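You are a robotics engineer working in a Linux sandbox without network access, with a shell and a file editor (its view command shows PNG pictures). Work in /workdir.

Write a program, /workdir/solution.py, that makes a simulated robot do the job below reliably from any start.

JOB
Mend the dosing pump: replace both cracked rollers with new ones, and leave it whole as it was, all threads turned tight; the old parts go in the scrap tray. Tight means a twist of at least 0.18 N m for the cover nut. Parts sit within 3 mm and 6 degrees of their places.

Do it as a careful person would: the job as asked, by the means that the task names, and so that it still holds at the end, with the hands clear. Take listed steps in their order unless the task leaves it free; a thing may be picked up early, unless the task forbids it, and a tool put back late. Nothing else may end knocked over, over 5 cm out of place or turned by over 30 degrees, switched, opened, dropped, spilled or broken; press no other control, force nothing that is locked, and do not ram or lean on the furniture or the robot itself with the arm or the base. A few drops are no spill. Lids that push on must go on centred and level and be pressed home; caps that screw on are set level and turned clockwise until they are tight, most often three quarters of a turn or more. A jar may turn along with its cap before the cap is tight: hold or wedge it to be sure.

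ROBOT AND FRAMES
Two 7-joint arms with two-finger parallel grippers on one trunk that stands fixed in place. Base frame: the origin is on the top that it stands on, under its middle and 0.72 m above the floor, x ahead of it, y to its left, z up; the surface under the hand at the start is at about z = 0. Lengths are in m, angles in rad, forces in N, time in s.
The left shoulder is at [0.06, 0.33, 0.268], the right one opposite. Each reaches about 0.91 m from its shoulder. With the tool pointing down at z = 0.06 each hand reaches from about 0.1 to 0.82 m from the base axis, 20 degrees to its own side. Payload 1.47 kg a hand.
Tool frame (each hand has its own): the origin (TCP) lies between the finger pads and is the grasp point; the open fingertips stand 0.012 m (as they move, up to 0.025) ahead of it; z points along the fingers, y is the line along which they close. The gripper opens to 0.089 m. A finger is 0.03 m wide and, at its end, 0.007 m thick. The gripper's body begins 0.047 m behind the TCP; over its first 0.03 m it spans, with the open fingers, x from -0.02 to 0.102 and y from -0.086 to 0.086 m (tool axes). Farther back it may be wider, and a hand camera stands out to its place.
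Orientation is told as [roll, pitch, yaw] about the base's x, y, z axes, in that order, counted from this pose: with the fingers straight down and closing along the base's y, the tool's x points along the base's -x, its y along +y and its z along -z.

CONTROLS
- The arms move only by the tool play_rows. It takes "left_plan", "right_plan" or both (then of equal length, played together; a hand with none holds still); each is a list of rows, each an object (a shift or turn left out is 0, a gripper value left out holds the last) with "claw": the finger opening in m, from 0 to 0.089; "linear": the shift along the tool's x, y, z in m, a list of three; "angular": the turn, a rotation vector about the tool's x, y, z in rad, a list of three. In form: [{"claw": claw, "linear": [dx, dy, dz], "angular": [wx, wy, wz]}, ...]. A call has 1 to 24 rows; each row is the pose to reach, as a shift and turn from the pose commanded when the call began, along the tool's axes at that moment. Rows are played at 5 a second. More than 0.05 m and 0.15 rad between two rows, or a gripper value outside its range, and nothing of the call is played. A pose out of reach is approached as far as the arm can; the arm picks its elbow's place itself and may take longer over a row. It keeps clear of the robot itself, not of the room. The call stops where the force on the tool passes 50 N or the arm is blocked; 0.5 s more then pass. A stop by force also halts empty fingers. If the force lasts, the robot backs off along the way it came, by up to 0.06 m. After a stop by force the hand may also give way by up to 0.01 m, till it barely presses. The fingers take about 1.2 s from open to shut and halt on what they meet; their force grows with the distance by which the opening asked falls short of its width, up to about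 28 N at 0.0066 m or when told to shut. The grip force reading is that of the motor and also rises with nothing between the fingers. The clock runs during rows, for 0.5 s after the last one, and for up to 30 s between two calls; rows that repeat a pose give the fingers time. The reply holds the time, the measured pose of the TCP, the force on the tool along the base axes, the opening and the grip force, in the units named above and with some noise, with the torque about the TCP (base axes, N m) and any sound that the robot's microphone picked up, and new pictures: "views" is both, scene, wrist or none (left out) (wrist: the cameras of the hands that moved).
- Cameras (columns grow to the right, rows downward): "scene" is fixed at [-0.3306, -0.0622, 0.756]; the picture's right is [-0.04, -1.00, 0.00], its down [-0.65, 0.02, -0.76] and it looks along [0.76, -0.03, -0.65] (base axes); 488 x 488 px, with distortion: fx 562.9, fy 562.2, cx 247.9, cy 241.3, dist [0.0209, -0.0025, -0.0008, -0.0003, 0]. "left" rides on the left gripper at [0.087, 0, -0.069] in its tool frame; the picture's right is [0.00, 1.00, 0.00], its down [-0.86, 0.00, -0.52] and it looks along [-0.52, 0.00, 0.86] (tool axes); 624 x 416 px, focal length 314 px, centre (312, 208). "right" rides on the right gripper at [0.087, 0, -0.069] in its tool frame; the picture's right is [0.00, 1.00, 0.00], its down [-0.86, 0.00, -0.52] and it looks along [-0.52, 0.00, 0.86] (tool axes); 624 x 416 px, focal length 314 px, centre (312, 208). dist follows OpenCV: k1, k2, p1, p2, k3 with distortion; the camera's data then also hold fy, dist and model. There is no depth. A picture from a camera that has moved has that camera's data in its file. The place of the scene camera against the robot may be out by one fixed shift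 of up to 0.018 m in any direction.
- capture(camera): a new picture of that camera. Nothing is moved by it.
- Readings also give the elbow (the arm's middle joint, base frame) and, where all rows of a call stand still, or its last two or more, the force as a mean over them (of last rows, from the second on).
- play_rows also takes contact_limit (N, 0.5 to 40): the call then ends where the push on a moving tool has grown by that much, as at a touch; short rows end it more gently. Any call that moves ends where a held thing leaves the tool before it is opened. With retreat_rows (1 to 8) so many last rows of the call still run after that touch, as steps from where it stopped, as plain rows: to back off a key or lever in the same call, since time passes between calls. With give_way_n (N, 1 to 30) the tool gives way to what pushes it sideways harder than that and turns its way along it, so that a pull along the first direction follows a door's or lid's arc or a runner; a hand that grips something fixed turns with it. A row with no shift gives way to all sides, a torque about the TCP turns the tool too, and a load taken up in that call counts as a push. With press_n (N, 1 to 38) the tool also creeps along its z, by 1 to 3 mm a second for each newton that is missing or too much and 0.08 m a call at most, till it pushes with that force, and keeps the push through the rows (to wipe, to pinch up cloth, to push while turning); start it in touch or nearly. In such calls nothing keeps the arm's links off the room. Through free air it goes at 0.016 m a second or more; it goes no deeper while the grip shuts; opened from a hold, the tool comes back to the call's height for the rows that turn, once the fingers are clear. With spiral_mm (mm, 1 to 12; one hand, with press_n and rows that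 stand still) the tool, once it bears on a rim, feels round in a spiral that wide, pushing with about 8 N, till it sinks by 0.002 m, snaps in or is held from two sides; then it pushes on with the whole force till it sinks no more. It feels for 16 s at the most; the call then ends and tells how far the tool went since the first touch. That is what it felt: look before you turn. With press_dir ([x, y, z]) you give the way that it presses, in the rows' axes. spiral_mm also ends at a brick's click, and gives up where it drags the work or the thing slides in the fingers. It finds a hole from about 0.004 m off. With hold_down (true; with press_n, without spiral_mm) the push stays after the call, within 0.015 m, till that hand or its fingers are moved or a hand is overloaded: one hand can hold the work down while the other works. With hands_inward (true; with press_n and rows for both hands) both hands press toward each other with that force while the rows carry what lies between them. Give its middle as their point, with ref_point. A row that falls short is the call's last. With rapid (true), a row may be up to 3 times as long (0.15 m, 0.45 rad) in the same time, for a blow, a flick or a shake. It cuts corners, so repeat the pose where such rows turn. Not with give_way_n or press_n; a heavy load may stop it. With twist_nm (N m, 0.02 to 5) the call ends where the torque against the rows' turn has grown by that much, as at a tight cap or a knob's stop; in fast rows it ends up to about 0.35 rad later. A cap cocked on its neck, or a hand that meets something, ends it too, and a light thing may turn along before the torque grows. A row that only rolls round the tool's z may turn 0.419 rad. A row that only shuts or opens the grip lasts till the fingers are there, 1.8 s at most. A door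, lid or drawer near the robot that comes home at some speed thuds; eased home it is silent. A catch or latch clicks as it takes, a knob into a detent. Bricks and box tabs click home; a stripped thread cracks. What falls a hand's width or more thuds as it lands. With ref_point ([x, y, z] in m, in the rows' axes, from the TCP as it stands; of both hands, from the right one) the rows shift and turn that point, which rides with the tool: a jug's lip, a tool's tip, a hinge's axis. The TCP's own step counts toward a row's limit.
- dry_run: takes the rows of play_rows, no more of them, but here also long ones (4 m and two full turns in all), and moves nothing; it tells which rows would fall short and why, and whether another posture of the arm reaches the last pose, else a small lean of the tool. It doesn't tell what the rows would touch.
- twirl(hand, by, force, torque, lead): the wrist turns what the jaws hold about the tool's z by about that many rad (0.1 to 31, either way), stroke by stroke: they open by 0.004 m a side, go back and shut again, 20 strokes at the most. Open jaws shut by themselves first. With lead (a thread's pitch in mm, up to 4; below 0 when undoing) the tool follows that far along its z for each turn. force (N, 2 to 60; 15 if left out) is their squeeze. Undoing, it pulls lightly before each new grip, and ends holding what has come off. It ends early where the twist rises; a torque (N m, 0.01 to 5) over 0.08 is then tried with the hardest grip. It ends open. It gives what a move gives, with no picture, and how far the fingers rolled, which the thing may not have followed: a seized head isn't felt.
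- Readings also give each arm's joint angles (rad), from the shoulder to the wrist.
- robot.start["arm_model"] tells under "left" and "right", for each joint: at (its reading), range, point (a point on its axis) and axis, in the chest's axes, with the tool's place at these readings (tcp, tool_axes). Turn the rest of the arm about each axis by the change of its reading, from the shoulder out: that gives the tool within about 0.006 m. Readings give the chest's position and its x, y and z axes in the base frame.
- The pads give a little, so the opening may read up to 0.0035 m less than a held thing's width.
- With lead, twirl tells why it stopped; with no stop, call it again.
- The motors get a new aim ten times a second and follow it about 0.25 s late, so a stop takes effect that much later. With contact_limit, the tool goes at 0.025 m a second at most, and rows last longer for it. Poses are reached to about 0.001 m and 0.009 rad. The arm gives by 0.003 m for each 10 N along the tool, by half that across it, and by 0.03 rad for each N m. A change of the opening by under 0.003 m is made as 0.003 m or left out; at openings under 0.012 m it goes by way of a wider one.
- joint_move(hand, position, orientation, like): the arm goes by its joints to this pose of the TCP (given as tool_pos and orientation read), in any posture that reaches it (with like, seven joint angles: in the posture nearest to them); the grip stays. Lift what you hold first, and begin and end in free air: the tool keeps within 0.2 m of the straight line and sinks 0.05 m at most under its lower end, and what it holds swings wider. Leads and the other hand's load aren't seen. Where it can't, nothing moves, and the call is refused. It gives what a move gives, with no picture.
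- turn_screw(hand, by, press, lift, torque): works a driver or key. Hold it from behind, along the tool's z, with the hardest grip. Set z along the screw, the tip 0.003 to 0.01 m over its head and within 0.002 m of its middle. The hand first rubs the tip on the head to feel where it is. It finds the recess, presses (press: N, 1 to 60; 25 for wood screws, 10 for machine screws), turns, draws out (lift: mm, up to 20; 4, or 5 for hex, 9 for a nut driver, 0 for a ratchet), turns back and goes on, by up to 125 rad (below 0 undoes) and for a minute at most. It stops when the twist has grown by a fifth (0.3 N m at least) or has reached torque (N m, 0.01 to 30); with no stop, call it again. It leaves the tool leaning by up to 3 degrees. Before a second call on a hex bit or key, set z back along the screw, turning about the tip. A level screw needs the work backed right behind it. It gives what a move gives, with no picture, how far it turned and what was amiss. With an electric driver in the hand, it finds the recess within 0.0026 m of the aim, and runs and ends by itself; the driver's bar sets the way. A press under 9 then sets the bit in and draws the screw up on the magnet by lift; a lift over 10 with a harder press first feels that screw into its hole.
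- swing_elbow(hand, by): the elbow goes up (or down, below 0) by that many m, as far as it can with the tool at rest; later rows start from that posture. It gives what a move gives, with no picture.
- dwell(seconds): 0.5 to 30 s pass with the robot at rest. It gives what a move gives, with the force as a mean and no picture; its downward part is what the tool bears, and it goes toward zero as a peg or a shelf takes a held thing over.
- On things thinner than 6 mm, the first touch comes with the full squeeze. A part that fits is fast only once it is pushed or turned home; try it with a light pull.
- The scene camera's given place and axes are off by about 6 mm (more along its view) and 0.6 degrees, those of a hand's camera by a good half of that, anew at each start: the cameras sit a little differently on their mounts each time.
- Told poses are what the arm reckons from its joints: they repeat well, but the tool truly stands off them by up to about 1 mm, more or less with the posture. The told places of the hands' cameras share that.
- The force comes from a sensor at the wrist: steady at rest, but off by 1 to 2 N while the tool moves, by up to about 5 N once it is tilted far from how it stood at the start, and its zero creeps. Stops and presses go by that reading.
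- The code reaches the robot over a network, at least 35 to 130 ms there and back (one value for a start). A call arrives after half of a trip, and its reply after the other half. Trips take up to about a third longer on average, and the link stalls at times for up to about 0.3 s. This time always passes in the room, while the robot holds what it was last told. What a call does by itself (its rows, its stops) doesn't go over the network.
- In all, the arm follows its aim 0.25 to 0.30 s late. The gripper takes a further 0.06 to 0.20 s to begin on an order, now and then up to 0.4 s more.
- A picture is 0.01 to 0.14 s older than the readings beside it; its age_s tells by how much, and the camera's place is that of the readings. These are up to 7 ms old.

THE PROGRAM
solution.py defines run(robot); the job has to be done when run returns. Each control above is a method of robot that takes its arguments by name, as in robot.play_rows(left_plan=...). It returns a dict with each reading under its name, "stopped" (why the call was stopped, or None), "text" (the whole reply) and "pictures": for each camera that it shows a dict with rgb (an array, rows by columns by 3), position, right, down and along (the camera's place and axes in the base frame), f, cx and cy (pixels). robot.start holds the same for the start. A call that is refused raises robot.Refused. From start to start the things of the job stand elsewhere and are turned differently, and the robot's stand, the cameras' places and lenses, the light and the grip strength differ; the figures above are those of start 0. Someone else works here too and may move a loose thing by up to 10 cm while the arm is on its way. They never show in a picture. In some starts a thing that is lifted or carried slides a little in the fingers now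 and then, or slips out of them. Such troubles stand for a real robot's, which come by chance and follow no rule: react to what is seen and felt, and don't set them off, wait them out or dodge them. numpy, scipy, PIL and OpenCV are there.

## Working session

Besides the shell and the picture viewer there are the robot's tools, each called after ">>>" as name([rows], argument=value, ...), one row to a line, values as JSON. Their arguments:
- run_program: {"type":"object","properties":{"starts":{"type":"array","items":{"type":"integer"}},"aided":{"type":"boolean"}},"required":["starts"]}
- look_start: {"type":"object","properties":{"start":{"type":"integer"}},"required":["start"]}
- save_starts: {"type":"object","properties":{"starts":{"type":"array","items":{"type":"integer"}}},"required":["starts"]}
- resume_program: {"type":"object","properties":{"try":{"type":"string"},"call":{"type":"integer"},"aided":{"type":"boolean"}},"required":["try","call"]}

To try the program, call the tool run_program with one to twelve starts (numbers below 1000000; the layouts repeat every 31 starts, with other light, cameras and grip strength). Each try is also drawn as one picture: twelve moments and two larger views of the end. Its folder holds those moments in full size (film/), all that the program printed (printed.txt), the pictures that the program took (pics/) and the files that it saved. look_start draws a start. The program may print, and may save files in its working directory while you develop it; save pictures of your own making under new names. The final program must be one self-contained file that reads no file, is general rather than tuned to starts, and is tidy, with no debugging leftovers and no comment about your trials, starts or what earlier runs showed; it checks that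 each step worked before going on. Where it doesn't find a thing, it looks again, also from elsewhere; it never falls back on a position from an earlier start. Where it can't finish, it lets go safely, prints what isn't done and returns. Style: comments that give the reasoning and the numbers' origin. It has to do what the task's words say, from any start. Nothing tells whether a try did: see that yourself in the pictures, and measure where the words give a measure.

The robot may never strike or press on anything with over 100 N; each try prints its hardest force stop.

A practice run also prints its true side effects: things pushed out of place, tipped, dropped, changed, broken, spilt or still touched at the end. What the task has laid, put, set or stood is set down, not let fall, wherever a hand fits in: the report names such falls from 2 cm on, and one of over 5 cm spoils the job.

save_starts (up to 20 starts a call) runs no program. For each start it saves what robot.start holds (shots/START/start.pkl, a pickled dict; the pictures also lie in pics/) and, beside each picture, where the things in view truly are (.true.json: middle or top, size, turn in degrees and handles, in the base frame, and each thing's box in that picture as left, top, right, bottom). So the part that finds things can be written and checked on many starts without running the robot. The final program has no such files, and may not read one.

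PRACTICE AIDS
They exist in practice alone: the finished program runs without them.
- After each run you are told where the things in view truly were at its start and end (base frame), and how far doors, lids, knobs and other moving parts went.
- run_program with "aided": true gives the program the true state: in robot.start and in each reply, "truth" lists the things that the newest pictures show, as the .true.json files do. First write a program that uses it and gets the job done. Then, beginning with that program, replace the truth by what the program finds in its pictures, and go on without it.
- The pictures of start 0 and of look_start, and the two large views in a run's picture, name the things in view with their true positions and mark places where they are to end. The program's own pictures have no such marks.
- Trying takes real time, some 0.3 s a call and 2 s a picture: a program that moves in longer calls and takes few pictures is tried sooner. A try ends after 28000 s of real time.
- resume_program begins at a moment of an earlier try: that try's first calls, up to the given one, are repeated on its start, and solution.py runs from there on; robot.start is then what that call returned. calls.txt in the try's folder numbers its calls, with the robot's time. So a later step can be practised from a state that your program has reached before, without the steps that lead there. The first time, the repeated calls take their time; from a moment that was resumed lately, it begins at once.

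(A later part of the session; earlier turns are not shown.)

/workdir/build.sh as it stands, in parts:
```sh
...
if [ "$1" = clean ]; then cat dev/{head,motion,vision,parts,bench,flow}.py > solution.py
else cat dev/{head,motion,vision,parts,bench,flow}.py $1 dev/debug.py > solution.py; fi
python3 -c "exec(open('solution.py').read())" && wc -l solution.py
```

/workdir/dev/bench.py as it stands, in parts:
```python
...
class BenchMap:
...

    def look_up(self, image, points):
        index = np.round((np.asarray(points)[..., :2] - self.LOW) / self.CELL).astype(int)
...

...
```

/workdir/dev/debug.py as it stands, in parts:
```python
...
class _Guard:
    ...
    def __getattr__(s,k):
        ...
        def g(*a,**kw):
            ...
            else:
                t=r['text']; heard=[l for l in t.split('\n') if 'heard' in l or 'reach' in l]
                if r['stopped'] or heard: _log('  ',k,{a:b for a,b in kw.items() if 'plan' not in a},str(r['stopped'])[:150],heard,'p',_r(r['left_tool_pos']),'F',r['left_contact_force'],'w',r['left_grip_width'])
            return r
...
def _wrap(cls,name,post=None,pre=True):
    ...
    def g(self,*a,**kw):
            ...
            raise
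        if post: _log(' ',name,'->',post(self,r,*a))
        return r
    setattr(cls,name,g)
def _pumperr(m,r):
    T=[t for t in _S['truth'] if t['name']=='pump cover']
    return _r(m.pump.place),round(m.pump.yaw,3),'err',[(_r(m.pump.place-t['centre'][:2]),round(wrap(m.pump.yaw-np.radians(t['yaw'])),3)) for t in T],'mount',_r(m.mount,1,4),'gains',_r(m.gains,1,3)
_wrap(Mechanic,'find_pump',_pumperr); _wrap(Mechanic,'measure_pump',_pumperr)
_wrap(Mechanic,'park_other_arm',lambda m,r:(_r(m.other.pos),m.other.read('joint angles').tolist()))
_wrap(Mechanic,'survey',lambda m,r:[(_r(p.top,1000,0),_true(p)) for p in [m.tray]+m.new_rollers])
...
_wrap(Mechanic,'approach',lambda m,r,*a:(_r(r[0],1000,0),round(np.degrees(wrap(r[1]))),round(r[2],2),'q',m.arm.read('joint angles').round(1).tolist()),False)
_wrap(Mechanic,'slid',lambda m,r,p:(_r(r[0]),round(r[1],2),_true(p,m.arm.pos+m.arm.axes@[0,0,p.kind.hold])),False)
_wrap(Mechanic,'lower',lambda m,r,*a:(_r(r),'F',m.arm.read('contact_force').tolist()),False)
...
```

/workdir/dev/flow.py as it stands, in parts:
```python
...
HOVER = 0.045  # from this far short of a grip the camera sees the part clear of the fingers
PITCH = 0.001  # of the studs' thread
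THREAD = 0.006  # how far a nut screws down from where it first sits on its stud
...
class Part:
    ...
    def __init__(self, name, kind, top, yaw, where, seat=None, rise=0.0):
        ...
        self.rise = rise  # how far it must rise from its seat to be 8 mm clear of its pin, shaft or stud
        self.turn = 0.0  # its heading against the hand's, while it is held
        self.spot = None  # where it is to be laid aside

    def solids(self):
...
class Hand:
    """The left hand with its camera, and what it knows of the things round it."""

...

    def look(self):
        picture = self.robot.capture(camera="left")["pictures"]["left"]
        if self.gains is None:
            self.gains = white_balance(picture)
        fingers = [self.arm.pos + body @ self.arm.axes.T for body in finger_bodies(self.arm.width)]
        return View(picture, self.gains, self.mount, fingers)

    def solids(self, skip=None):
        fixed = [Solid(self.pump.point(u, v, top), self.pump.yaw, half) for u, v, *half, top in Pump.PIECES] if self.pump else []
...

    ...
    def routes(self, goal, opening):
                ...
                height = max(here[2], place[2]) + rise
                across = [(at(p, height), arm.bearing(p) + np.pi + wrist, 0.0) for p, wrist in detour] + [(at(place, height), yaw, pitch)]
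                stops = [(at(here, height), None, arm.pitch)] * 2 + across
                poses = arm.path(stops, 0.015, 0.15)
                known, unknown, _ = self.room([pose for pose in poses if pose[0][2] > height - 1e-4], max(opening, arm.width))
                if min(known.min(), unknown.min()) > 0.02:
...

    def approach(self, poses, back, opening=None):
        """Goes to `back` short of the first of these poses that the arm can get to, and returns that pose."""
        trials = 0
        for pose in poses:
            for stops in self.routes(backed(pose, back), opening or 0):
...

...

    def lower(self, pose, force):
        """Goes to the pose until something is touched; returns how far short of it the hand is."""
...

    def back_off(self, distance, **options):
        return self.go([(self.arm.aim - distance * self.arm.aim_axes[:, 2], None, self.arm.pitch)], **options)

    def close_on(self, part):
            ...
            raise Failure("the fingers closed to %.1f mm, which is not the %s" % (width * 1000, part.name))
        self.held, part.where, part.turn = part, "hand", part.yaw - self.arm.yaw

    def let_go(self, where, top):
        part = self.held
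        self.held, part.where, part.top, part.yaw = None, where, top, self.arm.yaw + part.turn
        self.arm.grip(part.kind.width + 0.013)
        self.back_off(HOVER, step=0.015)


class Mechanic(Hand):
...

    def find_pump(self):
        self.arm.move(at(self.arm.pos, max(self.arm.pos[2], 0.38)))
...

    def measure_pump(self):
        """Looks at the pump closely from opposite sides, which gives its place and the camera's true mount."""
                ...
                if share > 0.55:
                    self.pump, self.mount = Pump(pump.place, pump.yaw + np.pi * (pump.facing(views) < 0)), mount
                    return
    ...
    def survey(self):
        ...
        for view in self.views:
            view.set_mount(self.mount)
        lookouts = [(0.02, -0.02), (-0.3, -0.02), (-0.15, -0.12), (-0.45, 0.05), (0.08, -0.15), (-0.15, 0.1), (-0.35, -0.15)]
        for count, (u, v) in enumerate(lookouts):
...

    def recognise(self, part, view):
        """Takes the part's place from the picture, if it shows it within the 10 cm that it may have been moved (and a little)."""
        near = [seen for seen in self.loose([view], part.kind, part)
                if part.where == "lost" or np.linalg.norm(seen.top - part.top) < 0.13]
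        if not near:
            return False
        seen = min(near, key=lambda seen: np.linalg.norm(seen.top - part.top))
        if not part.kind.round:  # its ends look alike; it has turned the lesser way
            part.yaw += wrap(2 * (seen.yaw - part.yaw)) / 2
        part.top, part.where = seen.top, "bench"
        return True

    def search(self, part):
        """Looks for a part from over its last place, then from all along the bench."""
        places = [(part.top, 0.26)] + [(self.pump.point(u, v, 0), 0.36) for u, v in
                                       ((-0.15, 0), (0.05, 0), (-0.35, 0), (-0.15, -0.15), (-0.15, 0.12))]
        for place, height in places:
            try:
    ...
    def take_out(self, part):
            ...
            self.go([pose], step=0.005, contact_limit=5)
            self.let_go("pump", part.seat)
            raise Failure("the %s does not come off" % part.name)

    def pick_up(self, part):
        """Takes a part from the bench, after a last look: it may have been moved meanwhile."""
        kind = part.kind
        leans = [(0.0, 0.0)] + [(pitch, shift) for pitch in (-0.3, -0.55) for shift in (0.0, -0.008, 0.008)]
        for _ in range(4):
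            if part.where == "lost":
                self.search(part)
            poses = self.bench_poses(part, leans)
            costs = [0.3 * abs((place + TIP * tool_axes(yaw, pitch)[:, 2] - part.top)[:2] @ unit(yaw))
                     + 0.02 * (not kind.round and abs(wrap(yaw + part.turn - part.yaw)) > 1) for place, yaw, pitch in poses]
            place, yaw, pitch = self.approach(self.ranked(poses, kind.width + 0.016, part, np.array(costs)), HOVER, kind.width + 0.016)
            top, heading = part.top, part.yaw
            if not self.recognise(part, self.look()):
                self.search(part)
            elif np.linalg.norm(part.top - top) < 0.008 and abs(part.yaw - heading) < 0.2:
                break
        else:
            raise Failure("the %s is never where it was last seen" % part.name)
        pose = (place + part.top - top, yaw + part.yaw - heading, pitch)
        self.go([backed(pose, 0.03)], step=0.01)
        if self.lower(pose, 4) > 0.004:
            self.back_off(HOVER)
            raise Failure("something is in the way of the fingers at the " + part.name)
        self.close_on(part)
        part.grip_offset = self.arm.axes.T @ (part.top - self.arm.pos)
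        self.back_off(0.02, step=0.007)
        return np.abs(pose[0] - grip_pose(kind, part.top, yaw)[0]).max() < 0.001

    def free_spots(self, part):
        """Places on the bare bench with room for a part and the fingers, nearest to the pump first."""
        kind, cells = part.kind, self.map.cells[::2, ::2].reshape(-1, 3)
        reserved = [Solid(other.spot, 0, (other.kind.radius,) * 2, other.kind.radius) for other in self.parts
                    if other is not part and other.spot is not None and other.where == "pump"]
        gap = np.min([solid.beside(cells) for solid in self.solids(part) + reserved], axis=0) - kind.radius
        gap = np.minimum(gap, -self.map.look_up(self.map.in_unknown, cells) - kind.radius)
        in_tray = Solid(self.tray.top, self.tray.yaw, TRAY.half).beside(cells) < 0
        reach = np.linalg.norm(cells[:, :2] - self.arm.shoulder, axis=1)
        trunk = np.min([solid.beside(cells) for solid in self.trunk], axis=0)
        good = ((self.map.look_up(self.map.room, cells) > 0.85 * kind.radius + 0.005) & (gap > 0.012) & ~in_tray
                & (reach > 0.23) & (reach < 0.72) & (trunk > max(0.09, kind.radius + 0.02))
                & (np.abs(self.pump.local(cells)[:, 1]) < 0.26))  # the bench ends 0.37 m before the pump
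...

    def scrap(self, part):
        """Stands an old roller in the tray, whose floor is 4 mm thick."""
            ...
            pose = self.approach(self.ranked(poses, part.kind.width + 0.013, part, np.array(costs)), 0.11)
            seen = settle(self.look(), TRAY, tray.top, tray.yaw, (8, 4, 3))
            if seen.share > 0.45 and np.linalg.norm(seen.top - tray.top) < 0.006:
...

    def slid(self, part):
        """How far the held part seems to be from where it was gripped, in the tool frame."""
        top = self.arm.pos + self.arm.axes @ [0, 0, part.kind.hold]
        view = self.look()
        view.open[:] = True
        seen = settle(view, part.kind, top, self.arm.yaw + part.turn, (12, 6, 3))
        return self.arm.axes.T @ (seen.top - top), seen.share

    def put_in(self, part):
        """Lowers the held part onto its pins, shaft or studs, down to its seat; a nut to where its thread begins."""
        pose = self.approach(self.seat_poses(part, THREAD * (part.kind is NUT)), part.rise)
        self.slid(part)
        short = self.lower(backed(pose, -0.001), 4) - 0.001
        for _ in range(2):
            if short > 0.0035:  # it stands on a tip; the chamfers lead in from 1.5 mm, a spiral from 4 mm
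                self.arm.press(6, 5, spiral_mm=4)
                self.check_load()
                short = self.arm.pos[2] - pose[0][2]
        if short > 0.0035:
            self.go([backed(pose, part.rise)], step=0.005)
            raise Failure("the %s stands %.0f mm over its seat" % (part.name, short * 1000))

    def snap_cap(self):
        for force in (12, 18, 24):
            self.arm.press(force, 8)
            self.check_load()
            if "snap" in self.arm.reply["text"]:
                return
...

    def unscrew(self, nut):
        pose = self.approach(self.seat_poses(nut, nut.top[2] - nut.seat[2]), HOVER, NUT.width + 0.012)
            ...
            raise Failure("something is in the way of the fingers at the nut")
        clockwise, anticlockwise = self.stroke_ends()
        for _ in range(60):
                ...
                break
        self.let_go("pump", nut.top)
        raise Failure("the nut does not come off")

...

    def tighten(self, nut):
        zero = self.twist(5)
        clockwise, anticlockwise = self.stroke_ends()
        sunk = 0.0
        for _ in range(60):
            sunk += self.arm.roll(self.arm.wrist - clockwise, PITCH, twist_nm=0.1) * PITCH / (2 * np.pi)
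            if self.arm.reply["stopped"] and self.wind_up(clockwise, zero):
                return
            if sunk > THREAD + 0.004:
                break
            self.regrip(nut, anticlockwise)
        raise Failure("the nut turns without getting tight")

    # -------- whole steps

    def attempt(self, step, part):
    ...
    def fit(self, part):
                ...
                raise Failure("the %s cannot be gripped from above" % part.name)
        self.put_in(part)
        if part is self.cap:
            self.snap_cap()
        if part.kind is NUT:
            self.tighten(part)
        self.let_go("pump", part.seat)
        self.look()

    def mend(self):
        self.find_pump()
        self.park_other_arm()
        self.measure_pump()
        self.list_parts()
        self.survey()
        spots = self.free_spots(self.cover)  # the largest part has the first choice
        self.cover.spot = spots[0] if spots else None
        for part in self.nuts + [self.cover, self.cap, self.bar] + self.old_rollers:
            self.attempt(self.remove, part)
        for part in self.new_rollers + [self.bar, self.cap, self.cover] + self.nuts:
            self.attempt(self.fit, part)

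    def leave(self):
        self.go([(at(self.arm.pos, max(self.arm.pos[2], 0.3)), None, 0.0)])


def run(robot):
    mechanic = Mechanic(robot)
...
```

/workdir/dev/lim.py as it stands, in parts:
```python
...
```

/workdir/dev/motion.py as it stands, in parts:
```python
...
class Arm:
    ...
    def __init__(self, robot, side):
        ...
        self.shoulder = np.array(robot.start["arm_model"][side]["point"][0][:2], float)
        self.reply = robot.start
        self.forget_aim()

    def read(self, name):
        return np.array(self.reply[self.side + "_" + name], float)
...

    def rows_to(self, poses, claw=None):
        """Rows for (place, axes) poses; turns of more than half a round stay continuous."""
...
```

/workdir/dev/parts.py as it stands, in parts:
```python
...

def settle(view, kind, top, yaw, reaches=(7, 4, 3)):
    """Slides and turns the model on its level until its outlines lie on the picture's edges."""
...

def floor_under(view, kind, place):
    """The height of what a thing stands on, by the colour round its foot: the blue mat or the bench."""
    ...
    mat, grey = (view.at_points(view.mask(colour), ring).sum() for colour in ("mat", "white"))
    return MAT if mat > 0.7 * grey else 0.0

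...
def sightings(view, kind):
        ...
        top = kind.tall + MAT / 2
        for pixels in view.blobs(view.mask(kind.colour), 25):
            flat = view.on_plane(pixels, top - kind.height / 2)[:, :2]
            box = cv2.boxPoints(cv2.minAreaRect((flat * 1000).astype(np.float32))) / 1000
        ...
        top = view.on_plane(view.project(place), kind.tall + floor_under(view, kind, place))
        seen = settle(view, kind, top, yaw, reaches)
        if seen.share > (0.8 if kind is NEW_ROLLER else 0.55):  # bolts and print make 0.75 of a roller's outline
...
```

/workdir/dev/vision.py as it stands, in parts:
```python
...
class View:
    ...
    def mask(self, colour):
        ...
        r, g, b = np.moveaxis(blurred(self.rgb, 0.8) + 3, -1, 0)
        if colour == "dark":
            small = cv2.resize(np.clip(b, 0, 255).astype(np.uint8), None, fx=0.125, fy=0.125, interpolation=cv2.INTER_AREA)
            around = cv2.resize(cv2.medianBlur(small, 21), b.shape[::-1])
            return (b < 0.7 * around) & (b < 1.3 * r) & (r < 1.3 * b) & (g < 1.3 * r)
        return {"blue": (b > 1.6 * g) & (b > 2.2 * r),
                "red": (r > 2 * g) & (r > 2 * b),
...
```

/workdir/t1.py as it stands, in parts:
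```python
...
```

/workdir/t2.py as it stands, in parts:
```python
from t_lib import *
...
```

```bash
cd /workdir && python3 - <<'EOF'
from lay import *
import cv2
from mont import mont
S=np.array([0.06,-0.33]); L=np.array([0.06,0.33])
for s in (0,3,6,5,9,16,23,11,22,10):
    d=LAY[s]; c=d['pump cover'][0]; r=lambda t:(int(1000*np.linalg.norm(np.array(t['centre'][:2])-S)),int(1000*np.linalg.norm(np.array(t['centre'][:2])-L)))
    print(s,c['centre'][:2],'pump',r(c),'nuts',[r(t) for t in d['cover nut']],'rol',[(t['centre'][:2],r(t)) for t in d.get('roller',[])],'tray',[(t['centre'][:2],r(t)) for t in d.get('scrap tray',[])])
import glob
fs=[]
for s in (5,9,47,23,3,6):
    fs.append(glob.glob('shots/%d/pics/*scene.png'%s)[0])
mont(fs,'v/a.png',3,0.9,labels=['5','9','16','23','3','6'])
EOF
```

```text
0 [0.362, -0.204] pump (327, 613) nuts [(308, 553), (355, 673)] rol [([0.182, -0.208], (172, 551)), ([0.219, -0.136], (250, 492))] tray [([0.245, -0.001], (377, 379))]
3 [0.362, -0.204] pump (327, 613) nuts [(308, 553), (355, 672)] rol [([0.29, -0.052], (360, 445)), ([0.25, -0.173], (246, 537))] tray [([0.192, -0.004], (351, 359))]
6 [0.362, -0.204] pump (327, 613) nuts [(308, 553), (355, 672)] rol [([0.151, -0.277], (105, 613)), ([0.184, -0.182], (193, 526))] tray [([0.256, -0.001], (382, 384))]
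5 [0.362, -0.274] pump (307, 675) nuts [(276, 617), (346, 734)] rol [([0.287, -0.137], (297, 519)), ([0.251, -0.206], (227, 569))] tray [([0.116, -0.163], (176, 496))]
9 [0.362, -0.274] pump (307, 675) nuts [(276, 617), (346, 734)] rol [([0.29, -0.094], (329, 482)), ([0.36, -0.106], (374, 529))] tray []
16 [0.362, -0.274] pump (307, 675) nuts [(276, 617), (346, 734)] rol [([0.227, -0.293], (171, 644)), ([0.293, -0.161], (287, 543))] tray []
23 [0.362, -0.274] pump (307, 675) nuts [(276, 617), (346, 734)] rol [([0.26, -0.365], (203, 723)), ([0.22, -0.208], (201, 561))] tray [([0.297, -0.102], (328, 492))]
11 [0.262, -0.25] pump (217, 614) nuts [(246, 555), (202, 673)] rol [([0.333, -0.108], (351, 516)), ([0.377, -0.197], (343, 614))] tray [([0.161, -0.064], (284, 406))]
22 [0.262, -0.25] pump (217, 614) nuts [(246, 555), (202, 673)] rol [([0.252, -0.06], (331, 434)), ([0.346, -0.094], (370, 511))] tray [([0.144, 0.07], (408, 273))]
10 [0.15, 0.038] pump (378, 305) nuts [(398, 329), (369, 293)] rol [([0.32, 0.072], (478, 366)), ([0.313, 0.015], (427, 404))] tray [([0.54, 0.045], (609, 558))]
```

View /workdir/v/a.png

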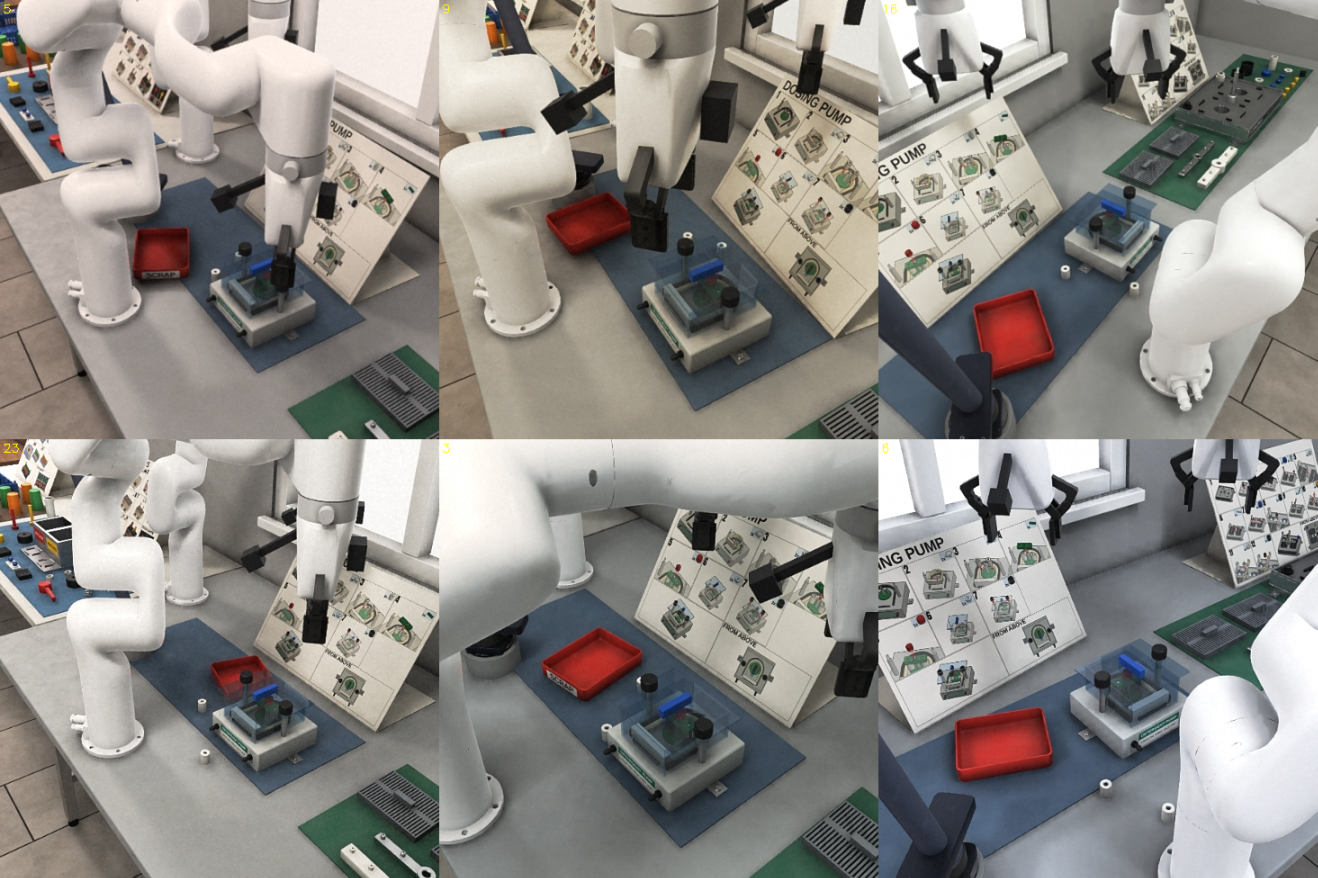

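```bash
cd /workdir && cp -r dev dev_016 && python3 - <<'EOF'
import re
def sub(path,a,b,n=1):
    s=open(path).read(); assert s.count(a)>=1,(path,a); open(path,'w').write(s.replace(a,b) if n==0 else s.replace(a,b,n))
# motion
sub('dev/motion.py','''        self.reply = robot.start
        self.forget_aim()
''','''        self.reply = robot.start
        self.gains, self.mount = None, np.zeros(6)  # of its camera: white balance and the error of its told pose
        self.forget_aim()
''')
sub('dev/motion.py','''    def rows_to(self''','''    def within_reach(self, p, yaw, pitch):
        """p, drawn toward the shoulder if the arm would have to be stretched for it.

        By the arm's model, upper arm and forearm span 0.65 m from a height of 0.268 m,
        and the wrist lies 0.25 m behind the TCP and 0.076 m to the shoulder's side of it.
        """
        wrist = p - 0.25 * tool_axes(yaw, pitch)[:, 2]
        most = 0.076 + np.sqrt(max(0.635 ** 2 - (wrist[2] - 0.268) ** 2, 0))
        return p - at(unit(self.bearing(p)) * max(np.linalg.norm(wrist[:2] - self.shoulder) - most, 0), 0)

    def raise_elbow(self):
        """The elbow drifts sideways and down over many moves; up, it is clear of the room and the wrist keeps its range."""
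        if abs(self.read("joint angles")[2]) > 0.7:
            try:
                self.reply = self.robot.swing_elbow(hand=self.side, by=0.15)
            except self.robot.Refused:
                return
            self.forget_aim()

    def rows_to(self''')
# vision: dark masks
sub('dev/vision.py','''        if colour == "dark":
            small = cv2.resize(np.clip(b, 0, 255).astype(np.uint8), None, fx=0.125, fy=0.125, interpolation=cv2.INTER_AREA)
            around = cv2.resize(cv2.medianBlur(small, 21), b.shape[::-1])
            return (b < 0.7 * around) & (b < 1.3 * r) & (r < 1.3 * b) & (g < 1.3 * r)
''','''        if colour in ("dark", "black"):
            filled = np.clip(np.where(self.open, b, np.median(b[self.open])), 0, 255).astype(np.uint8)
            small = cv2.resize(filled, None, fx=0.125, fy=0.125, interpolation=cv2.INTER_AREA)
            around = cv2.resize(cv2.medianBlur(small, 21), b.shape[::-1])
            grey = np.maximum(np.abs(b - r), np.abs(g - r)) < 0.15 * b + 6
            return grey & (b < (0.8 if colour == "dark" else 0.5) * around)
''')
sub('dev/parts.py','''def settle(view, kind, top, yaw, reaches=(7, 4, 3)):''','''@@SETTLE''')
s=open('dev/parts.py').read()
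a=s.index('@@SETTLE'); b=s.index('def floor_under')
s=s[:a]+'''def settle(views, kind, top, yaw, reaches=(7, 4, 3)):
    """Slides and turns the model until its outlines lie on the pictures' edges. Two pictures also give its height."""
    outlines = [(view, shape, tint) for view in views for shape, tint in kind.outlines]
    start = x = np.array([*top, yaw] + [0.0] * len(outlines))
    # Weak pulls fix what the edges leave free. Each outline may be a little fat or thin all round.
    pulls = np.array([30, 30, 100 if len(views) > 1 else 1e6, 1e3 if kind.round else 1] + [2] * len(outlines))
    for reach in reaches:
        edges = [outline_edges(view, shape, x[:3], turned(x[3]), tint, reach) for view, shape, tint in outlines]

        def misses(x):
            return [edge_misses(outline[0], found, x[:3], turned(x[3])) + fat for outline, found, fat in zip(outlines, edges, x[4:])]

        x = least_squares(lambda x: np.concatenate(misses(x) + [(x - start) * pulls]), x, loss="soft_l1",
                          f_scale=reach / 6, x_scale=[1e-3, 1e-3, 1e-3, 1e-2] + [1] * len(edges)).x
    hits = np.reshape([(np.abs(miss) < 1.0).sum() for miss in misses(x)], (len(views), -1)).sum(1)
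    in_sight = np.reshape([max(found[3], 0.5 * OUTLINE_POINTS) for found in edges], (len(views), -1)).sum(1)
    return Sighting(x[:3], x[3], (hits / in_sight).min())


'''+s[b:]
s=s.replace('''    return MAT if mat > 0.7 * grey else 0.0''','''    return MAT if mat > 0.5 * grey else 0.0''')
s=s.replace('''        for pixels in view.blobs(view.mask(kind.colour), 25):
''','''        # On the mat a nut's top may shine; on the brighter bench its shadow is dark as well.
        colours = ("dark", "black") if kind is NUT else (kind.colour,)
        for pixels in (blob for colour in colours for blob in view.blobs(view.mask(colour), 25)):
''')
s=s.replace('seen = settle(view, kind, top, yaw, reaches)','seen = settle([view], kind, top, yaw, reaches)')
open('dev/parts.py','w').write(s)
EOF
python3 t1.py; cat t_find.py | head -50
```

```text
289 [(array([ 0.3212, -0.0091,  0.021 ]), np.float64(0.99)), (array([ 0.4001, -0.1457,  0.021 ]), np.float64(0.86)), (array([ 0.3212, -0.0091,  0.021 ]), np.float64(0.97))] [6220, 2541, 2101, 2038, 1920, 1847, 1805, 1785, 1716, 786, 631, 467, 459, 255, 167, 164, 109, 83, 78, 49, 43, 42, 37, 34]
297 [(array([ 0.3208, -0.0092,  0.021 ]), np.float64(1.0)), (array([ 0.4215, -0.0518,  0.021 ]), np.float64(0.96)), (array([ 0.3208, -0.0092,  0.021 ]), np.float64(1.0))] [6487, 2200, 1765, 1471, 1390, 923, 696, 593, 554, 517, 392, 323, 280, 251, 251, 245, 202, 183, 148, 129, 84, 69, 69, 59, 58]
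333 [] [4229, 2544, 690, 309, 233, 30]
323 [(array([ 0.3206, -0.0091,  0.021 ]), np.float64(0.99)), (array([ 0.3206, -0.0091,  0.021 ]), np.float64(0.99))] [4253, 2844, 1450, 1219, 1124, 817, 773, 502, 420, 419, 394, 289, 268, 250, 226, 190, 180, 144, 138, 118, 112, 61, 54, 43, 37]
[62.34694  62.877552 63.938774] [ 74.93938  90.46784 108.72   ]
exec(open('t_lib.py').read())
import time
NAMES={'roller':NEW_ROLLER,'cover nut':NUT,'rotor cap':CAP,'rotor bar':BAR,'pump cover':COVER,'scrap tray':TRAY,'cracked roller':OLD_ROLLER}
def test(tag,pic,truth,gains):
    v=View(pic,gains,np.zeros(6)); out=[]
    for n,k in NAMES.items():
        T=[t for t in truth if t['name']==n and t['foot_top_z'][0]<0.02 and v.inside(v.project(np.array(t['centre'])),5)]
        S=sightings(v,k)
        for t in T:
            d=[np.linalg.norm(s.top[:2]-t['centre'][:2]) for s in S]
            if d and min(d)<0.02:
                s=S.pop(int(np.argmin(d))); out.append('%s ok %s %.2f'%(n,np.round((s.top-at(t['centre'],t['foot_top_z'][1]))*1000).astype(int),s.share))
            else: out.append('%s MISSED %s'%(n,v.project(np.array(t['centre'])).round()))
        for s in S: out.append('%s FALSE %s %s %.2f'%(n,s.top[:2].round(2),v.project(s.top).round(),s.share))
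    print(tag,' | '.join(out))
t=time.time()
for d in sorted(glob.glob('runs/013_*')):
    g=white_balance(P(d,'first')['pic']); print(g)
    for n in ('first','s0','s1'): D=P(d,n); test(d[-7:]+n,D['pic'],D['truth'],g)
g=white_balance(pickle.load(open('shots/2/start.pkl','rb'))['pictures']['left'])
for r,ns in (('008',['c0']),('010',['e0','e3']),('011',['r0','b0','c0','k0','n0'])):
    for n in ns: D=P(f'runs/{r}_start2',n); test(r+n,D['pic'],D['truth'],g)
print(time.time()-t)
```

```bash
cd /workdir && python3 - <<'EOF'
def sub(path,a,b,n=1):
    s=open(path).read(); assert s.count(a)>=1,(path,a); open(path,'w').write(s.replace(a,b) if n==0 else s.replace(a,b,n))
def between(path,a,b,new):
    s=open(path).read(); i=s.index(a); j=s.index(b,i); open(path,'w').write(s[:i]+new+s[j:])
F='dev/flow.py'
sub(F,'''PITCH = 0.001  # of the studs' thread''','''LEAD = 0.001  # the pitch of the studs' thread''')
sub(F,'PITCH','LEAD',0)
sub(F,'''        self.turn = 0.0  # its heading against the hand's, while it is held
        self.spot = None  # where it is to be laid aside
''','''        self.turn, self.offset = 0.0, np.zeros(3)  # while it is held: its heading and its top's place in the tool frame
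        self.spot = None  # the room kept for it on the bench
        self.refuted = []  # places where a closer look did not show it
''')
sub(F,'''    """The left hand with its camera, and what it knows of the things round it."""''','''    """The working hand with its camera, and what it knows of the things round it."""''')
sub(F,'''        self.gains, self.mount = None, np.zeros(6)
''','')
between(F,'    def look(self):','    def solids(self, skip','''    def look(self):
        arm = self.arm
        picture = self.robot.capture(camera=arm.side)["pictures"][arm.side]
        if arm.gains is None:
            arm.gains = white_balance(picture)
        return View(picture, arm.gains, arm.mount, [arm.pos + body @ arm.axes.T for body in finger_bodies(arm.width)])

''')
sub(F,'''                across = [(at(p, height), arm.bearing(p) + np.pi + wrist, 0.0) for p, wrist in detour] + [(at(place, height), yaw, pitch)]
                stops = [(at(here, height), None, arm.pitch)] * 2 + across
''','''                across = [(at(p, height), arm.bearing(p) + np.pi + wrist, 0.0) for p, wrist in detour]
                across.append((arm.within_reach(at(place, height), yaw, pitch) if height > place[2] + 1e-4 else place, yaw, pitch))
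                stops = [(arm.within_reach(at(here, height), arm.yaw, arm.pitch), None, arm.pitch)] * 2 + across
''')
sub(F,'''        trials = 0
        for pose in poses:''','''        self.arm.raise_elbow()
        trials = 0
        for pose in poses:''')
between(F,'    def lower(self','    def back_off','''    def lower(self, pose, force, slack=0.004):
        """Goes to the pose until something is touched; returns how far short of it the hand is."""
        for limit in (force, force + 2):  # the reading swings by 2 N in motion, so an early stop is tried once more
            stopped = self.go([pose], step=0.005, contact_limit=limit)
            short = (pose[0] - self.arm.pos) @ self.arm.axes[:, 2]
            if not stopped or short < slack:
                break
        return short

''')
sub(F,'''        self.held, part.where, part.turn = part, "hand", part.yaw - self.arm.yaw

    def let_go(self, where, top):
        part = self.held
        self.held, part.where, part.top, part.yaw = None, where, top, self.arm.yaw + part.turn
''','''        self.held, part.where, part.turn = part, "hand", part.yaw - self.arm.yaw
        part.offset = self.arm.axes.T @ (part.top - self.arm.pos) * [1, 0, 1]  # the jaws centre it

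    def let_go(self, where):
        part = self.held
        self.held, part.where = None, where
        part.top, part.yaw = self.arm.pos + self.arm.axes @ part.offset, self.arm.yaw + part.turn
''')
between(F,'    def find_pump(self):','    def measure_pump','''    def find_pump(self, lookouts):
        self.arm.move(at(self.arm.pos, max(self.arm.pos[2], 0.38)))
        self.views = []
        for place in lookouts:
            try:
                self.views.append(self.look_down_on(place, 0.38))
            except Failure:
                continue
            pump = spot_pump(self.views[-1])
            facing = pump.facing(self.views) if pump else 0
            if abs(facing) > 0.3:
                self.pump = Pump(pump.place, pump.yaw + np.pi * (facing < 0))
                return
        raise Failure("the pump is not to be seen")

    def park(self, arm):
        """Takes a hand far from the line of the mat, but not toward the wall, which is 0.39 m behind the pump."""
        pump = self.pump
        places = [arm.shoulder + reach * unit(angle) for reach in (0.26, 0.32, 0.38, 0.46) for angle in np.radians(range(-45, 46, 10))]
        lane = np.array([pump.point(u, 0, 0)[:2] for u in np.arange(-0.4, 0.11, 0.05)])
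        place = max(places, key=lambda p: np.linalg.norm(lane - p, axis=1).min() - 9 * max(pump.local(p)[1] - 0.26, 0))
        bearing = arm.bearing(place)
        try:
            up = arm.within_reach(at(arm.pos, 0.43), arm.yaw, 0.0)
            arm.follow([(up, None, 0.0), (at(place, 0.43), bearing + np.pi + np.clip(arm.wrist, -2.2, 2.2), 0.0)], step=0.045)
            # The right shoulder bulges toward the work. With the first and third joints half round, the hand is
            # where it was and the bulge points away; that swing needs room behind.
            if arm.side == "right" and pump.local(arm.shoulder)[1] < 0.1:
                arm.repose([min(bearing + 3.0, 3.0), -0.3, -3.0, 1.5, 0, 1.6, 0])
        except (Failure, self.robot.Refused) as why:
            print("the %s arm stays where it is: %s" % (arm.side, why))

    def change_hands(self):
        self.park(self.arm)
        self.arm, self.other = self.other, self.arm
        if abs(self.arm.read("joint angles")[2]) > 2:
            self.arm.repose([self.arm.bearing(self.arm.pos), 0, 0, 1.5, 0, 1.6, 0])

''')
sub(F,'self.pump, self.mount = Pump(','self.pump, self.arm.mount = Pump(')
sub(F,'view.set_mount(self.mount)','view.set_mount(self.arm.mount)')
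between(F,'        lookouts = [(0.02','    def recognise','''        lookouts = [(0.02, -0.02), (-0.3, -0.02), (-0.12, -0.12), (0.05, 0.15), (-0.45, 0.05), (0.08, -0.17), (-0.15, 0.1), (-0.35, -0.15)]
        pump_parts = self.parts
        for count, (u, v) in enumerate(lookouts):
            try:
                self.views.append(self.look_down_on(self.pump.point(u, v, 0)))
            except Failure:
                continue
            if count == 0:
                continue
            self.map, self.parts = None, pump_parts
            trays = self.loose(self.views, TRAY)[:1]
            self.map = BenchMap(self.views, self.solids() + self.trunk + [Solid(seen.top, seen.yaw, TRAY.half) for seen in trays])
            rollers = self.loose(self.views, NEW_ROLLER)[:2]
            if trays and len(rollers) == 2:
                self.tray = Part("scrap tray", TRAY, trays[0].top, trays[0].yaw, "bench")
                self.new_rollers = [Part("new roller", NEW_ROLLER, seen.top, self.pump.yaw, "bench", old.seat, old.rise)
                                    for seen, old in zip(rollers, self.old_rollers)]
                self.parts = pump_parts + [self.tray] + self.new_rollers
                spots = self.free_spots(self.cover)
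                if spots:  # the largest part has the first choice
                    self.cover.spot = Solid(at(spots[0][0], COVER.tall), spots[0][1], COVER.base)
                    return
        raise Failure("there is no room on the bench for the cover" if self.tray else "the scrap tray and two new rollers were not all found")

''')
between(F,'    def recognise','    def search','''    def recognise(self, part, view):
        """Takes the part's place from the picture, if it shows it within the 10 cm that it may have been moved (and a little)."""
        near = [seen for seen in self.loose([view], part.kind, part)
                if (part.where == "lost" or np.linalg.norm(seen.top - part.top) < 0.13)
                and all(np.linalg.norm(seen.top - place) > 0.012 for place in part.refuted)]
        if not near:
            return False
        self.update(part, min(near, key=lambda seen: np.linalg.norm(seen.top - part.top)))
        return True

    @staticmethod
    def update(part, seen):
        if not part.kind.round:  # its ends look alike; it has turned the lesser way
            part.yaw += wrap(2 * (seen.yaw - part.yaw)) / 2
        part.top, part.where = seen.top, "bench"

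''')
sub(F,'''            self.let_go("pump", part.seat)
            raise Failure("the %s does not come off" % part.name)''','''            self.let_go("pump")
            raise Failure("the %s does not come off" % part.name)''')
between(F,'    def pick_up(self','    def scrap(self','''    def pick_up(self, part):
        """Takes a part from the bench. It may be moved at any time, so it is looked at from above and between the fingers.

        Returns whether the grip is upright and centred, as the pump needs it.
        """
        kind, opening = part.kind, part.kind.width + 0.016
        leans = [(0.0, 0.0)] + [(pitch, shift) for pitch in (-0.3, -0.55) for shift in (0.0, -0.008, 0.008)]
        for _ in range(5):
            if part.where == "lost":
                self.search(part)
            poses = self.bench_poses(part, leans)
            costs = [0.3 * abs((place + TIP * tool_axes(yaw, pitch)[:, 2] - part.top)[:2] @ unit(yaw))
                     + 0.02 * (not kind.round and abs(wrap(yaw + part.turn - part.yaw)) > 1) for place, yaw, pitch in poses]
            place, yaw, pitch = self.approach(self.ranked(poses, opening, part, np.array(costs)), HOVER, opening)
            top, heading, above = part.top, part.yaw, self.look()
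            shifted = lambda: (place + part.top - top, yaw + part.yaw - heading, pitch)
            if not self.recognise(part, above):
                part.where = "lost"
            elif np.linalg.norm(part.top - top) < 0.008 and abs(part.yaw - heading) < 0.2:
                self.go([backed(shifted(), 0.03)], step=0.01)
                if self.lower(shifted(), 4) < 0.004:
                    seen = settle([above, self.look()], kind, part.top, part.yaw, (5, 3, 3))
                    if seen.share > 0.5 and np.linalg.norm(seen.top - part.top) < 0.006:
                        self.update(part, seen)
                        self.go([shifted()], contact_limit=5)
                        self.close_on(part)
                        self.back_off(0.02, step=0.007)
                        return pitch == 0
                self.back_off(HOVER)
        raise Failure("the %s is never where it was last seen" % part.name)

    def free_spots(self, part):
        """Places and headings on the bare bench with room for a part and the fingers, near to the pump first."""
        kind, bench = part.kind, self.map
        kept = [other.spot for other in self.parts if other is not part and other.spot and other.where == "pump"]
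        tray = Solid(self.tray.top, self.tray.yaw, TRAY.half)
        gaps = np.min([solid.beside(bench.cells) for solid in self.solids(part) + kept + [tray]] + [-bench.in_unknown], axis=0)
        trunk = np.min([solid.beside(bench.cells) for solid in self.trunk], axis=0)
        reach = np.linalg.norm(bench.cells[..., :2] - self.arm.shoulder, axis=2)
        # The arm folds to 0.2 m and, lifting, stretches to 0.69 m; the bench ends 0.37 m before the pump.
        handy = (reach > 0.23) & (reach < 0.66) & (trunk > 0.09) & (np.abs(self.pump.local(bench.cells)[..., 1]) < 0.26)
        way = (np.linalg.norm(bench.cells[..., :2] - self.pump.place, axis=2) + 3 * np.maximum(0.13 - trunk, 0)
               + 3 * np.maximum(np.abs(reach - 0.45) - 0.16, 0))
        found = []
        for yaw in np.radians([0] if kind.round else range(0, 180, 15)):
            foot = Solid(np.zeros(3), yaw, kind.base or kind.half, kind.radius if kind.round else 0)
            gap = bench.least_under(gaps, foot)
            good = handy & (gap > 0.012) & (bench.least_under(bench.room, foot) > 0) & (bench.least_under(trunk, foot) > 0.02)
            cost = way + 0.25 * (bench.least_under(bench.even_room, foot) < 0.007) + 6 * np.maximum(0.045 - gap, 0)
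            found += [(cost[row, column], bench.cells[row, column], yaw) for row, column in np.argwhere(good)]
        spots = []
        for _, place, yaw in sorted(found, key=lambda spot: spot[0])[:3000]:
            if len(spots) < 6 and all(np.linalg.norm(place - other) > 0.03 for other in [spot[0] for spot in spots] + part.refuted):
                spots.append((place, yaw))
        return spots

    def set_down(self, pose, where):
        """Lowers the held part from over the pose until it stands, and lets go."""
        part = self.held
        # The pose is for the bench itself; on the mat the part stands 3 mm sooner, having slid perhaps 10 mm sooner.
        short = self.lower((pose[0] - [0, 0, 0.005], *pose[1:]), 3, 0.010) - 0.005
        if not -0.004 < short < 0.016:
            self.back_off(0.03)
            raise Failure("the %s does not come to stand where it should" % part.name)
        self.let_go(where)

    def lay_aside(self, part):
        pitch, poses, costs = self.arm.pitch, [], []
        for order, (spot, heading) in enumerate(self.free_spots(part)):
            for yaw in np.radians(range(0, 360, 20)) if part.kind.round else heading - part.turn + np.array([0, np.pi]):
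                poses.append((at(spot, part.kind.tall) - tool_axes(yaw, pitch) @ part.offset, yaw, pitch))
                costs.append(0.002 * order + 0.001 * abs(self.arm.wrist_for(spot, yaw) - self.arm.wrist))
        if not poses:
            raise Failure("there is no room on the bench for the " + part.name)
        self.set_down(self.approach(self.ranked(poses, part.kind.width + 0.016, part, np.array(costs)), 0.025), "bench")

''')
sub(F,'part.grip_offset','part.offset',0)
sub(F,'settle(self.look(), TRAY','settle([self.look()], TRAY')
between(F,'    def slid(self','    def snap_cap','''    def slid(self, part):
        """How far the held part seems to be from where it was gripped, in the tool frame."""
        top = self.arm.pos + self.arm.axes @ part.offset
        seen = settle([self.look()], part.kind, top, self.arm.yaw + part.turn, (12, 6, 3))
        return self.arm.axes.T @ (seen.top - top), seen.share

    def put_in(self, part):
        """Lowers the held part onto its pins, shaft or studs, down to its seat; a nut to where its thread begins."""
        pose = self.approach(self.seat_poses(part, THREAD * (part.kind is NUT)), part.rise)
        self.slid(part)
        short = self.lower(backed(pose, -0.002), 4, 0.005) - 0.002
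        for _ in range(2):
            if short > 0.003:  # it stands on a tip; the chamfers lead in from 1.5 mm, a spiral from 4 mm
                self.arm.press(6, 5, spiral_mm=4)
                self.check_load()
                short = self.arm.pos[2] - pose[0][2]
        if short > 0.003:
            self.go([backed(pose, part.rise)], step=0.005)
            raise Failure("the %s stands %.0f mm over its seat" % (part.name, short * 1000))

    def check_seat(self, part, lift=0.0):
        top = part.seat + [0, 0, lift]
        seen = settle([self.look()], part.kind, top, part.seat_yaw)
        part.top, part.yaw = top, part.seat_yaw
        return seen.top - top, seen.share

''')
sub(F,'''        self.let_go("pump", nut.top)
        raise''','''        self.let_go("pump")
        raise''')
between(F,'    def unscrew(self','        clockwise, anticlockwise = self.stroke_ends()','''    def reach_for(self, nut):
        pose = self.approach(self.seat_poses(nut, nut.top[2] - nut.seat[2]), HOVER, NUT.width + 0.012)
        if self.lower(pose, 5) > 0.004:
            self.back_off(HOVER)
            raise Failure("something is in the way of the fingers at the nut")

    def unscrew(self, nut):
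        self.reach_for(nut)
''')
between(F,'    def tighten(self','    # -------- whole steps','''    def tighten(self, nut):
        self.reach_for(nut)
        zero = self.twist(4)
        clockwise, anticlockwise = self.stroke_ends()
        for _ in range(60):
            self.regrip(nut, anticlockwise)
            nut.top[2] -= self.arm.roll(self.arm.wrist - clockwise, LEAD, twist_nm=0.1) * LEAD / (2 * np.pi)
            if self.arm.reply["stopped"] and self.wind_up(clockwise, zero):
                return self.let_go("pump")
            if nut.top[2] < nut.seat[2] - 0.002:
                break
        self.let_go("pump")
        raise Failure("the nut turns without getting tight")

''')
sub(F,'''            part.offset = np.array([0, 0, part.kind.hold])
''','')
between(F,'        self.put_in(part)\n','    def leave','''        self.put_in(part)
        if part is self.cap:
            self.snap_cap()
        self.let_go("pump")
        self.check_seat(part, THREAD * (part.kind is NUT))
        if part.kind is NUT:
            self.tighten(part)
            self.check_seat(part)

    def mend(self):
        side = self.arm.pos[1]
        self.find_pump([(0.25, side), (0.25, side - 0.15), (0.4, side - 0.1), (0.3, side + 0.2), (0.5, side + 0.1)])
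        if max(np.linalg.norm(top[:2] - self.arm.shoulder) for _, top, _ in self.pump.marks()) > 0.69:
            self.change_hands()
            self.find_pump([self.pump.point(u, v, 0) for u, v in ((-0.03, -0.02), (0.05, 0), (-0.1, 0.05))])
        else:
            self.park(self.other)
        self.measure_pump()
        self.list_parts()
        self.survey()
        for part in self.nuts + [self.cover, self.cap, self.bar] + self.old_rollers:
            self.attempt(self.remove, part)
        for part in self.new_rollers + [self.bar, self.cap, self.cover] + self.nuts:
            self.attempt(self.fit, part)

''')
sub('dev/motion.py','''    def rows_to(self''','''    def repose(self, joints):
        """Goes to the posture nearest to these joint angles with the hand in its place and its wrist in mid-range."""
        self.reply = self.robot.joint_move(hand=self.side, position=self.pos.tolist(), like=[float(q) for q in joints],
                                           orientation=[0, 0, float(wrap(self.bearing(self.pos) + np.pi))])
        self.forget_aim()

    def rows_to(self''')
sub('dev/bench.py','''    def look_up(self''','''    def least_under(self, image, foot):
        """For each cell, the image's least value under a solid that stands there."""
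        count = int(np.hypot(*foot.half) / self.CELL) + 1
        steps = np.arange(-count, count + 1) * self.CELL
        return cv2.erode(image.astype(np.float32), (foot.beside(np.dstack(np.meshgrid(steps, steps))) < 0).astype(np.uint8))

    def look_up(self''')
D='dev/debug.py'
sub(D,"'mount',_r(m.mount,1,4),'gains',_r(m.gains,1,3)","'mount',_r(m.arm.mount,1,4),'gains',_r(m.arm.gains,1,3),m.arm.side")
sub(D,"_wrap(Mechanic,'park_other_arm',lambda m,r:(_r(m.other.pos),m.other.read('joint angles').tolist()))","_wrap(Mechanic,'park',lambda m,r,a:(a.side,_r(a.pos),a.read('joint angles').tolist()))")
sub(D,"def _pumperr(m,r):","def _pumperr(m,r,*a):")
sub(D,"""'p',_r(r['left_tool_pos']),'F',r['left_contact_force'],'w',r['left_grip_width'])""","""'p',_r(r[sd+'_tool_pos']),'F',r[sd+'_contact_force'],'w',r[sd+'_grip_width'])""")
sub(D,"t=r['text']; heard","sd=_S['m'].arm.side; t=r['text']; heard")
sub(D,"str(r['stopped'])[:150]","str(r['stopped'])[:75]")
sub(D,"_true(p,m.arm.pos+m.arm.axes@[0,0,p.kind.hold])),False)","_true(p,m.arm.pos+m.arm.axes@p.offset)),False)\n_wrap(Mechanic,'check_seat',lambda m,r,p,*a:(r and (_r(r[0]),round(r[1],2)),_true(p)),False)\n_wrap(Mechanic,'close_on',lambda m,r,p:(_r(p.offset),_true(p),m.arm.width) if p.kind is not NUT or p.top[2]<.05 else '',False)\n_wrap(Mechanic,'free_spots',lambda m,r,p:[(_r(a[:2],1000,0),round(np.degrees(b))) for a,b in r[:3]],False)\n_wrap(Arm,'raise_elbow',lambda m,r:m.read('joint angles').round(1).tolist() if 'elbow' in m.reply['text'][:60] else '',False)")
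sub(D,"        if post: _log(' ',name,'->',post(self,r,*a))","        if post:\n            o=post(self,r,*a)\n            if not isinstance(o,str) or o: _log(' ',name,'->',str(o).replace('np.float64',''))")
sub(D,"                t=r['text']" if False else "            else:\n                sd=","            else:\n                if k in('swing_elbow','joint_move'): _log('  ',k,r[kw['hand']+'_joint angles'])\n                sd=")
EOF
grep -n "seat_poses" -A9 dev/flow.py | head -14; ./build.sh dev/lim.py
```

```text
330:    def seat_poses(self, part, lift=0.0):
331-        """Grips at a part's seat. The fingers close across the rotor, where the pump has room for them."""
332-        if part.kind is NUT:
333-            yaws = self.arm.bearing(part.seat) + np.pi + np.array([0, 0.8, -0.8, 1.6, -1.6, 2.3, -2.3])
334-        elif part is self.held and not part.kind.round:
335-            yaws = [part.seat_yaw - part.turn]
336-        else:
337-            yaws = sorted((part.seat_yaw, part.seat_yaw + np.pi), key=lambda yaw: abs(self.arm.wrist_for(part.seat, yaw)))
338-        return [grip_pose(part.kind, part.seat + [0, 0, lift], yaw) for yaw in yaws]
339-
--
348:        pose = self.approach(self.seat_poses(part), HOVER, part.kind.width + 0.013)
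349-        if self.lower(pose, 5) > 0.004:
350-            self.back_off(HOVER)
1420 solution.py
```

```bash
cd /workdir && python3 - <<'EOF'
def sub(path,a,b,n=1):
    s=open(path).read(); assert s.count(a)>=1,(path,a); open(path,'w').write(s.replace(a,b) if n==0 else s.replace(a,b,n))
F='dev/flow.py'
sub(F,'''            yaws = [part.seat_yaw - part.turn]
''','''            yaws = [part.seat_yaw - part.turn + turn for turn in ((0, np.pi) if part.kind is BAR else (0,))]
''')
sub(F,'''        return [grip_pose(part.kind, part.seat + [0, 0, lift], yaw) for yaw in yaws]
''','''        offset = part.offset if part is self.held else [0, 0, part.kind.hold]
        return [(part.seat + [0, 0, lift] - tool_axes(yaw) @ offset, yaw, 0.0) for yaw in yaws]
''')
EOF
echo "GUARD_N,GUARD_S=650,1300" > dev/lim.py; ./build.sh dev/lim.py
```

```text
1421 solution.py
```

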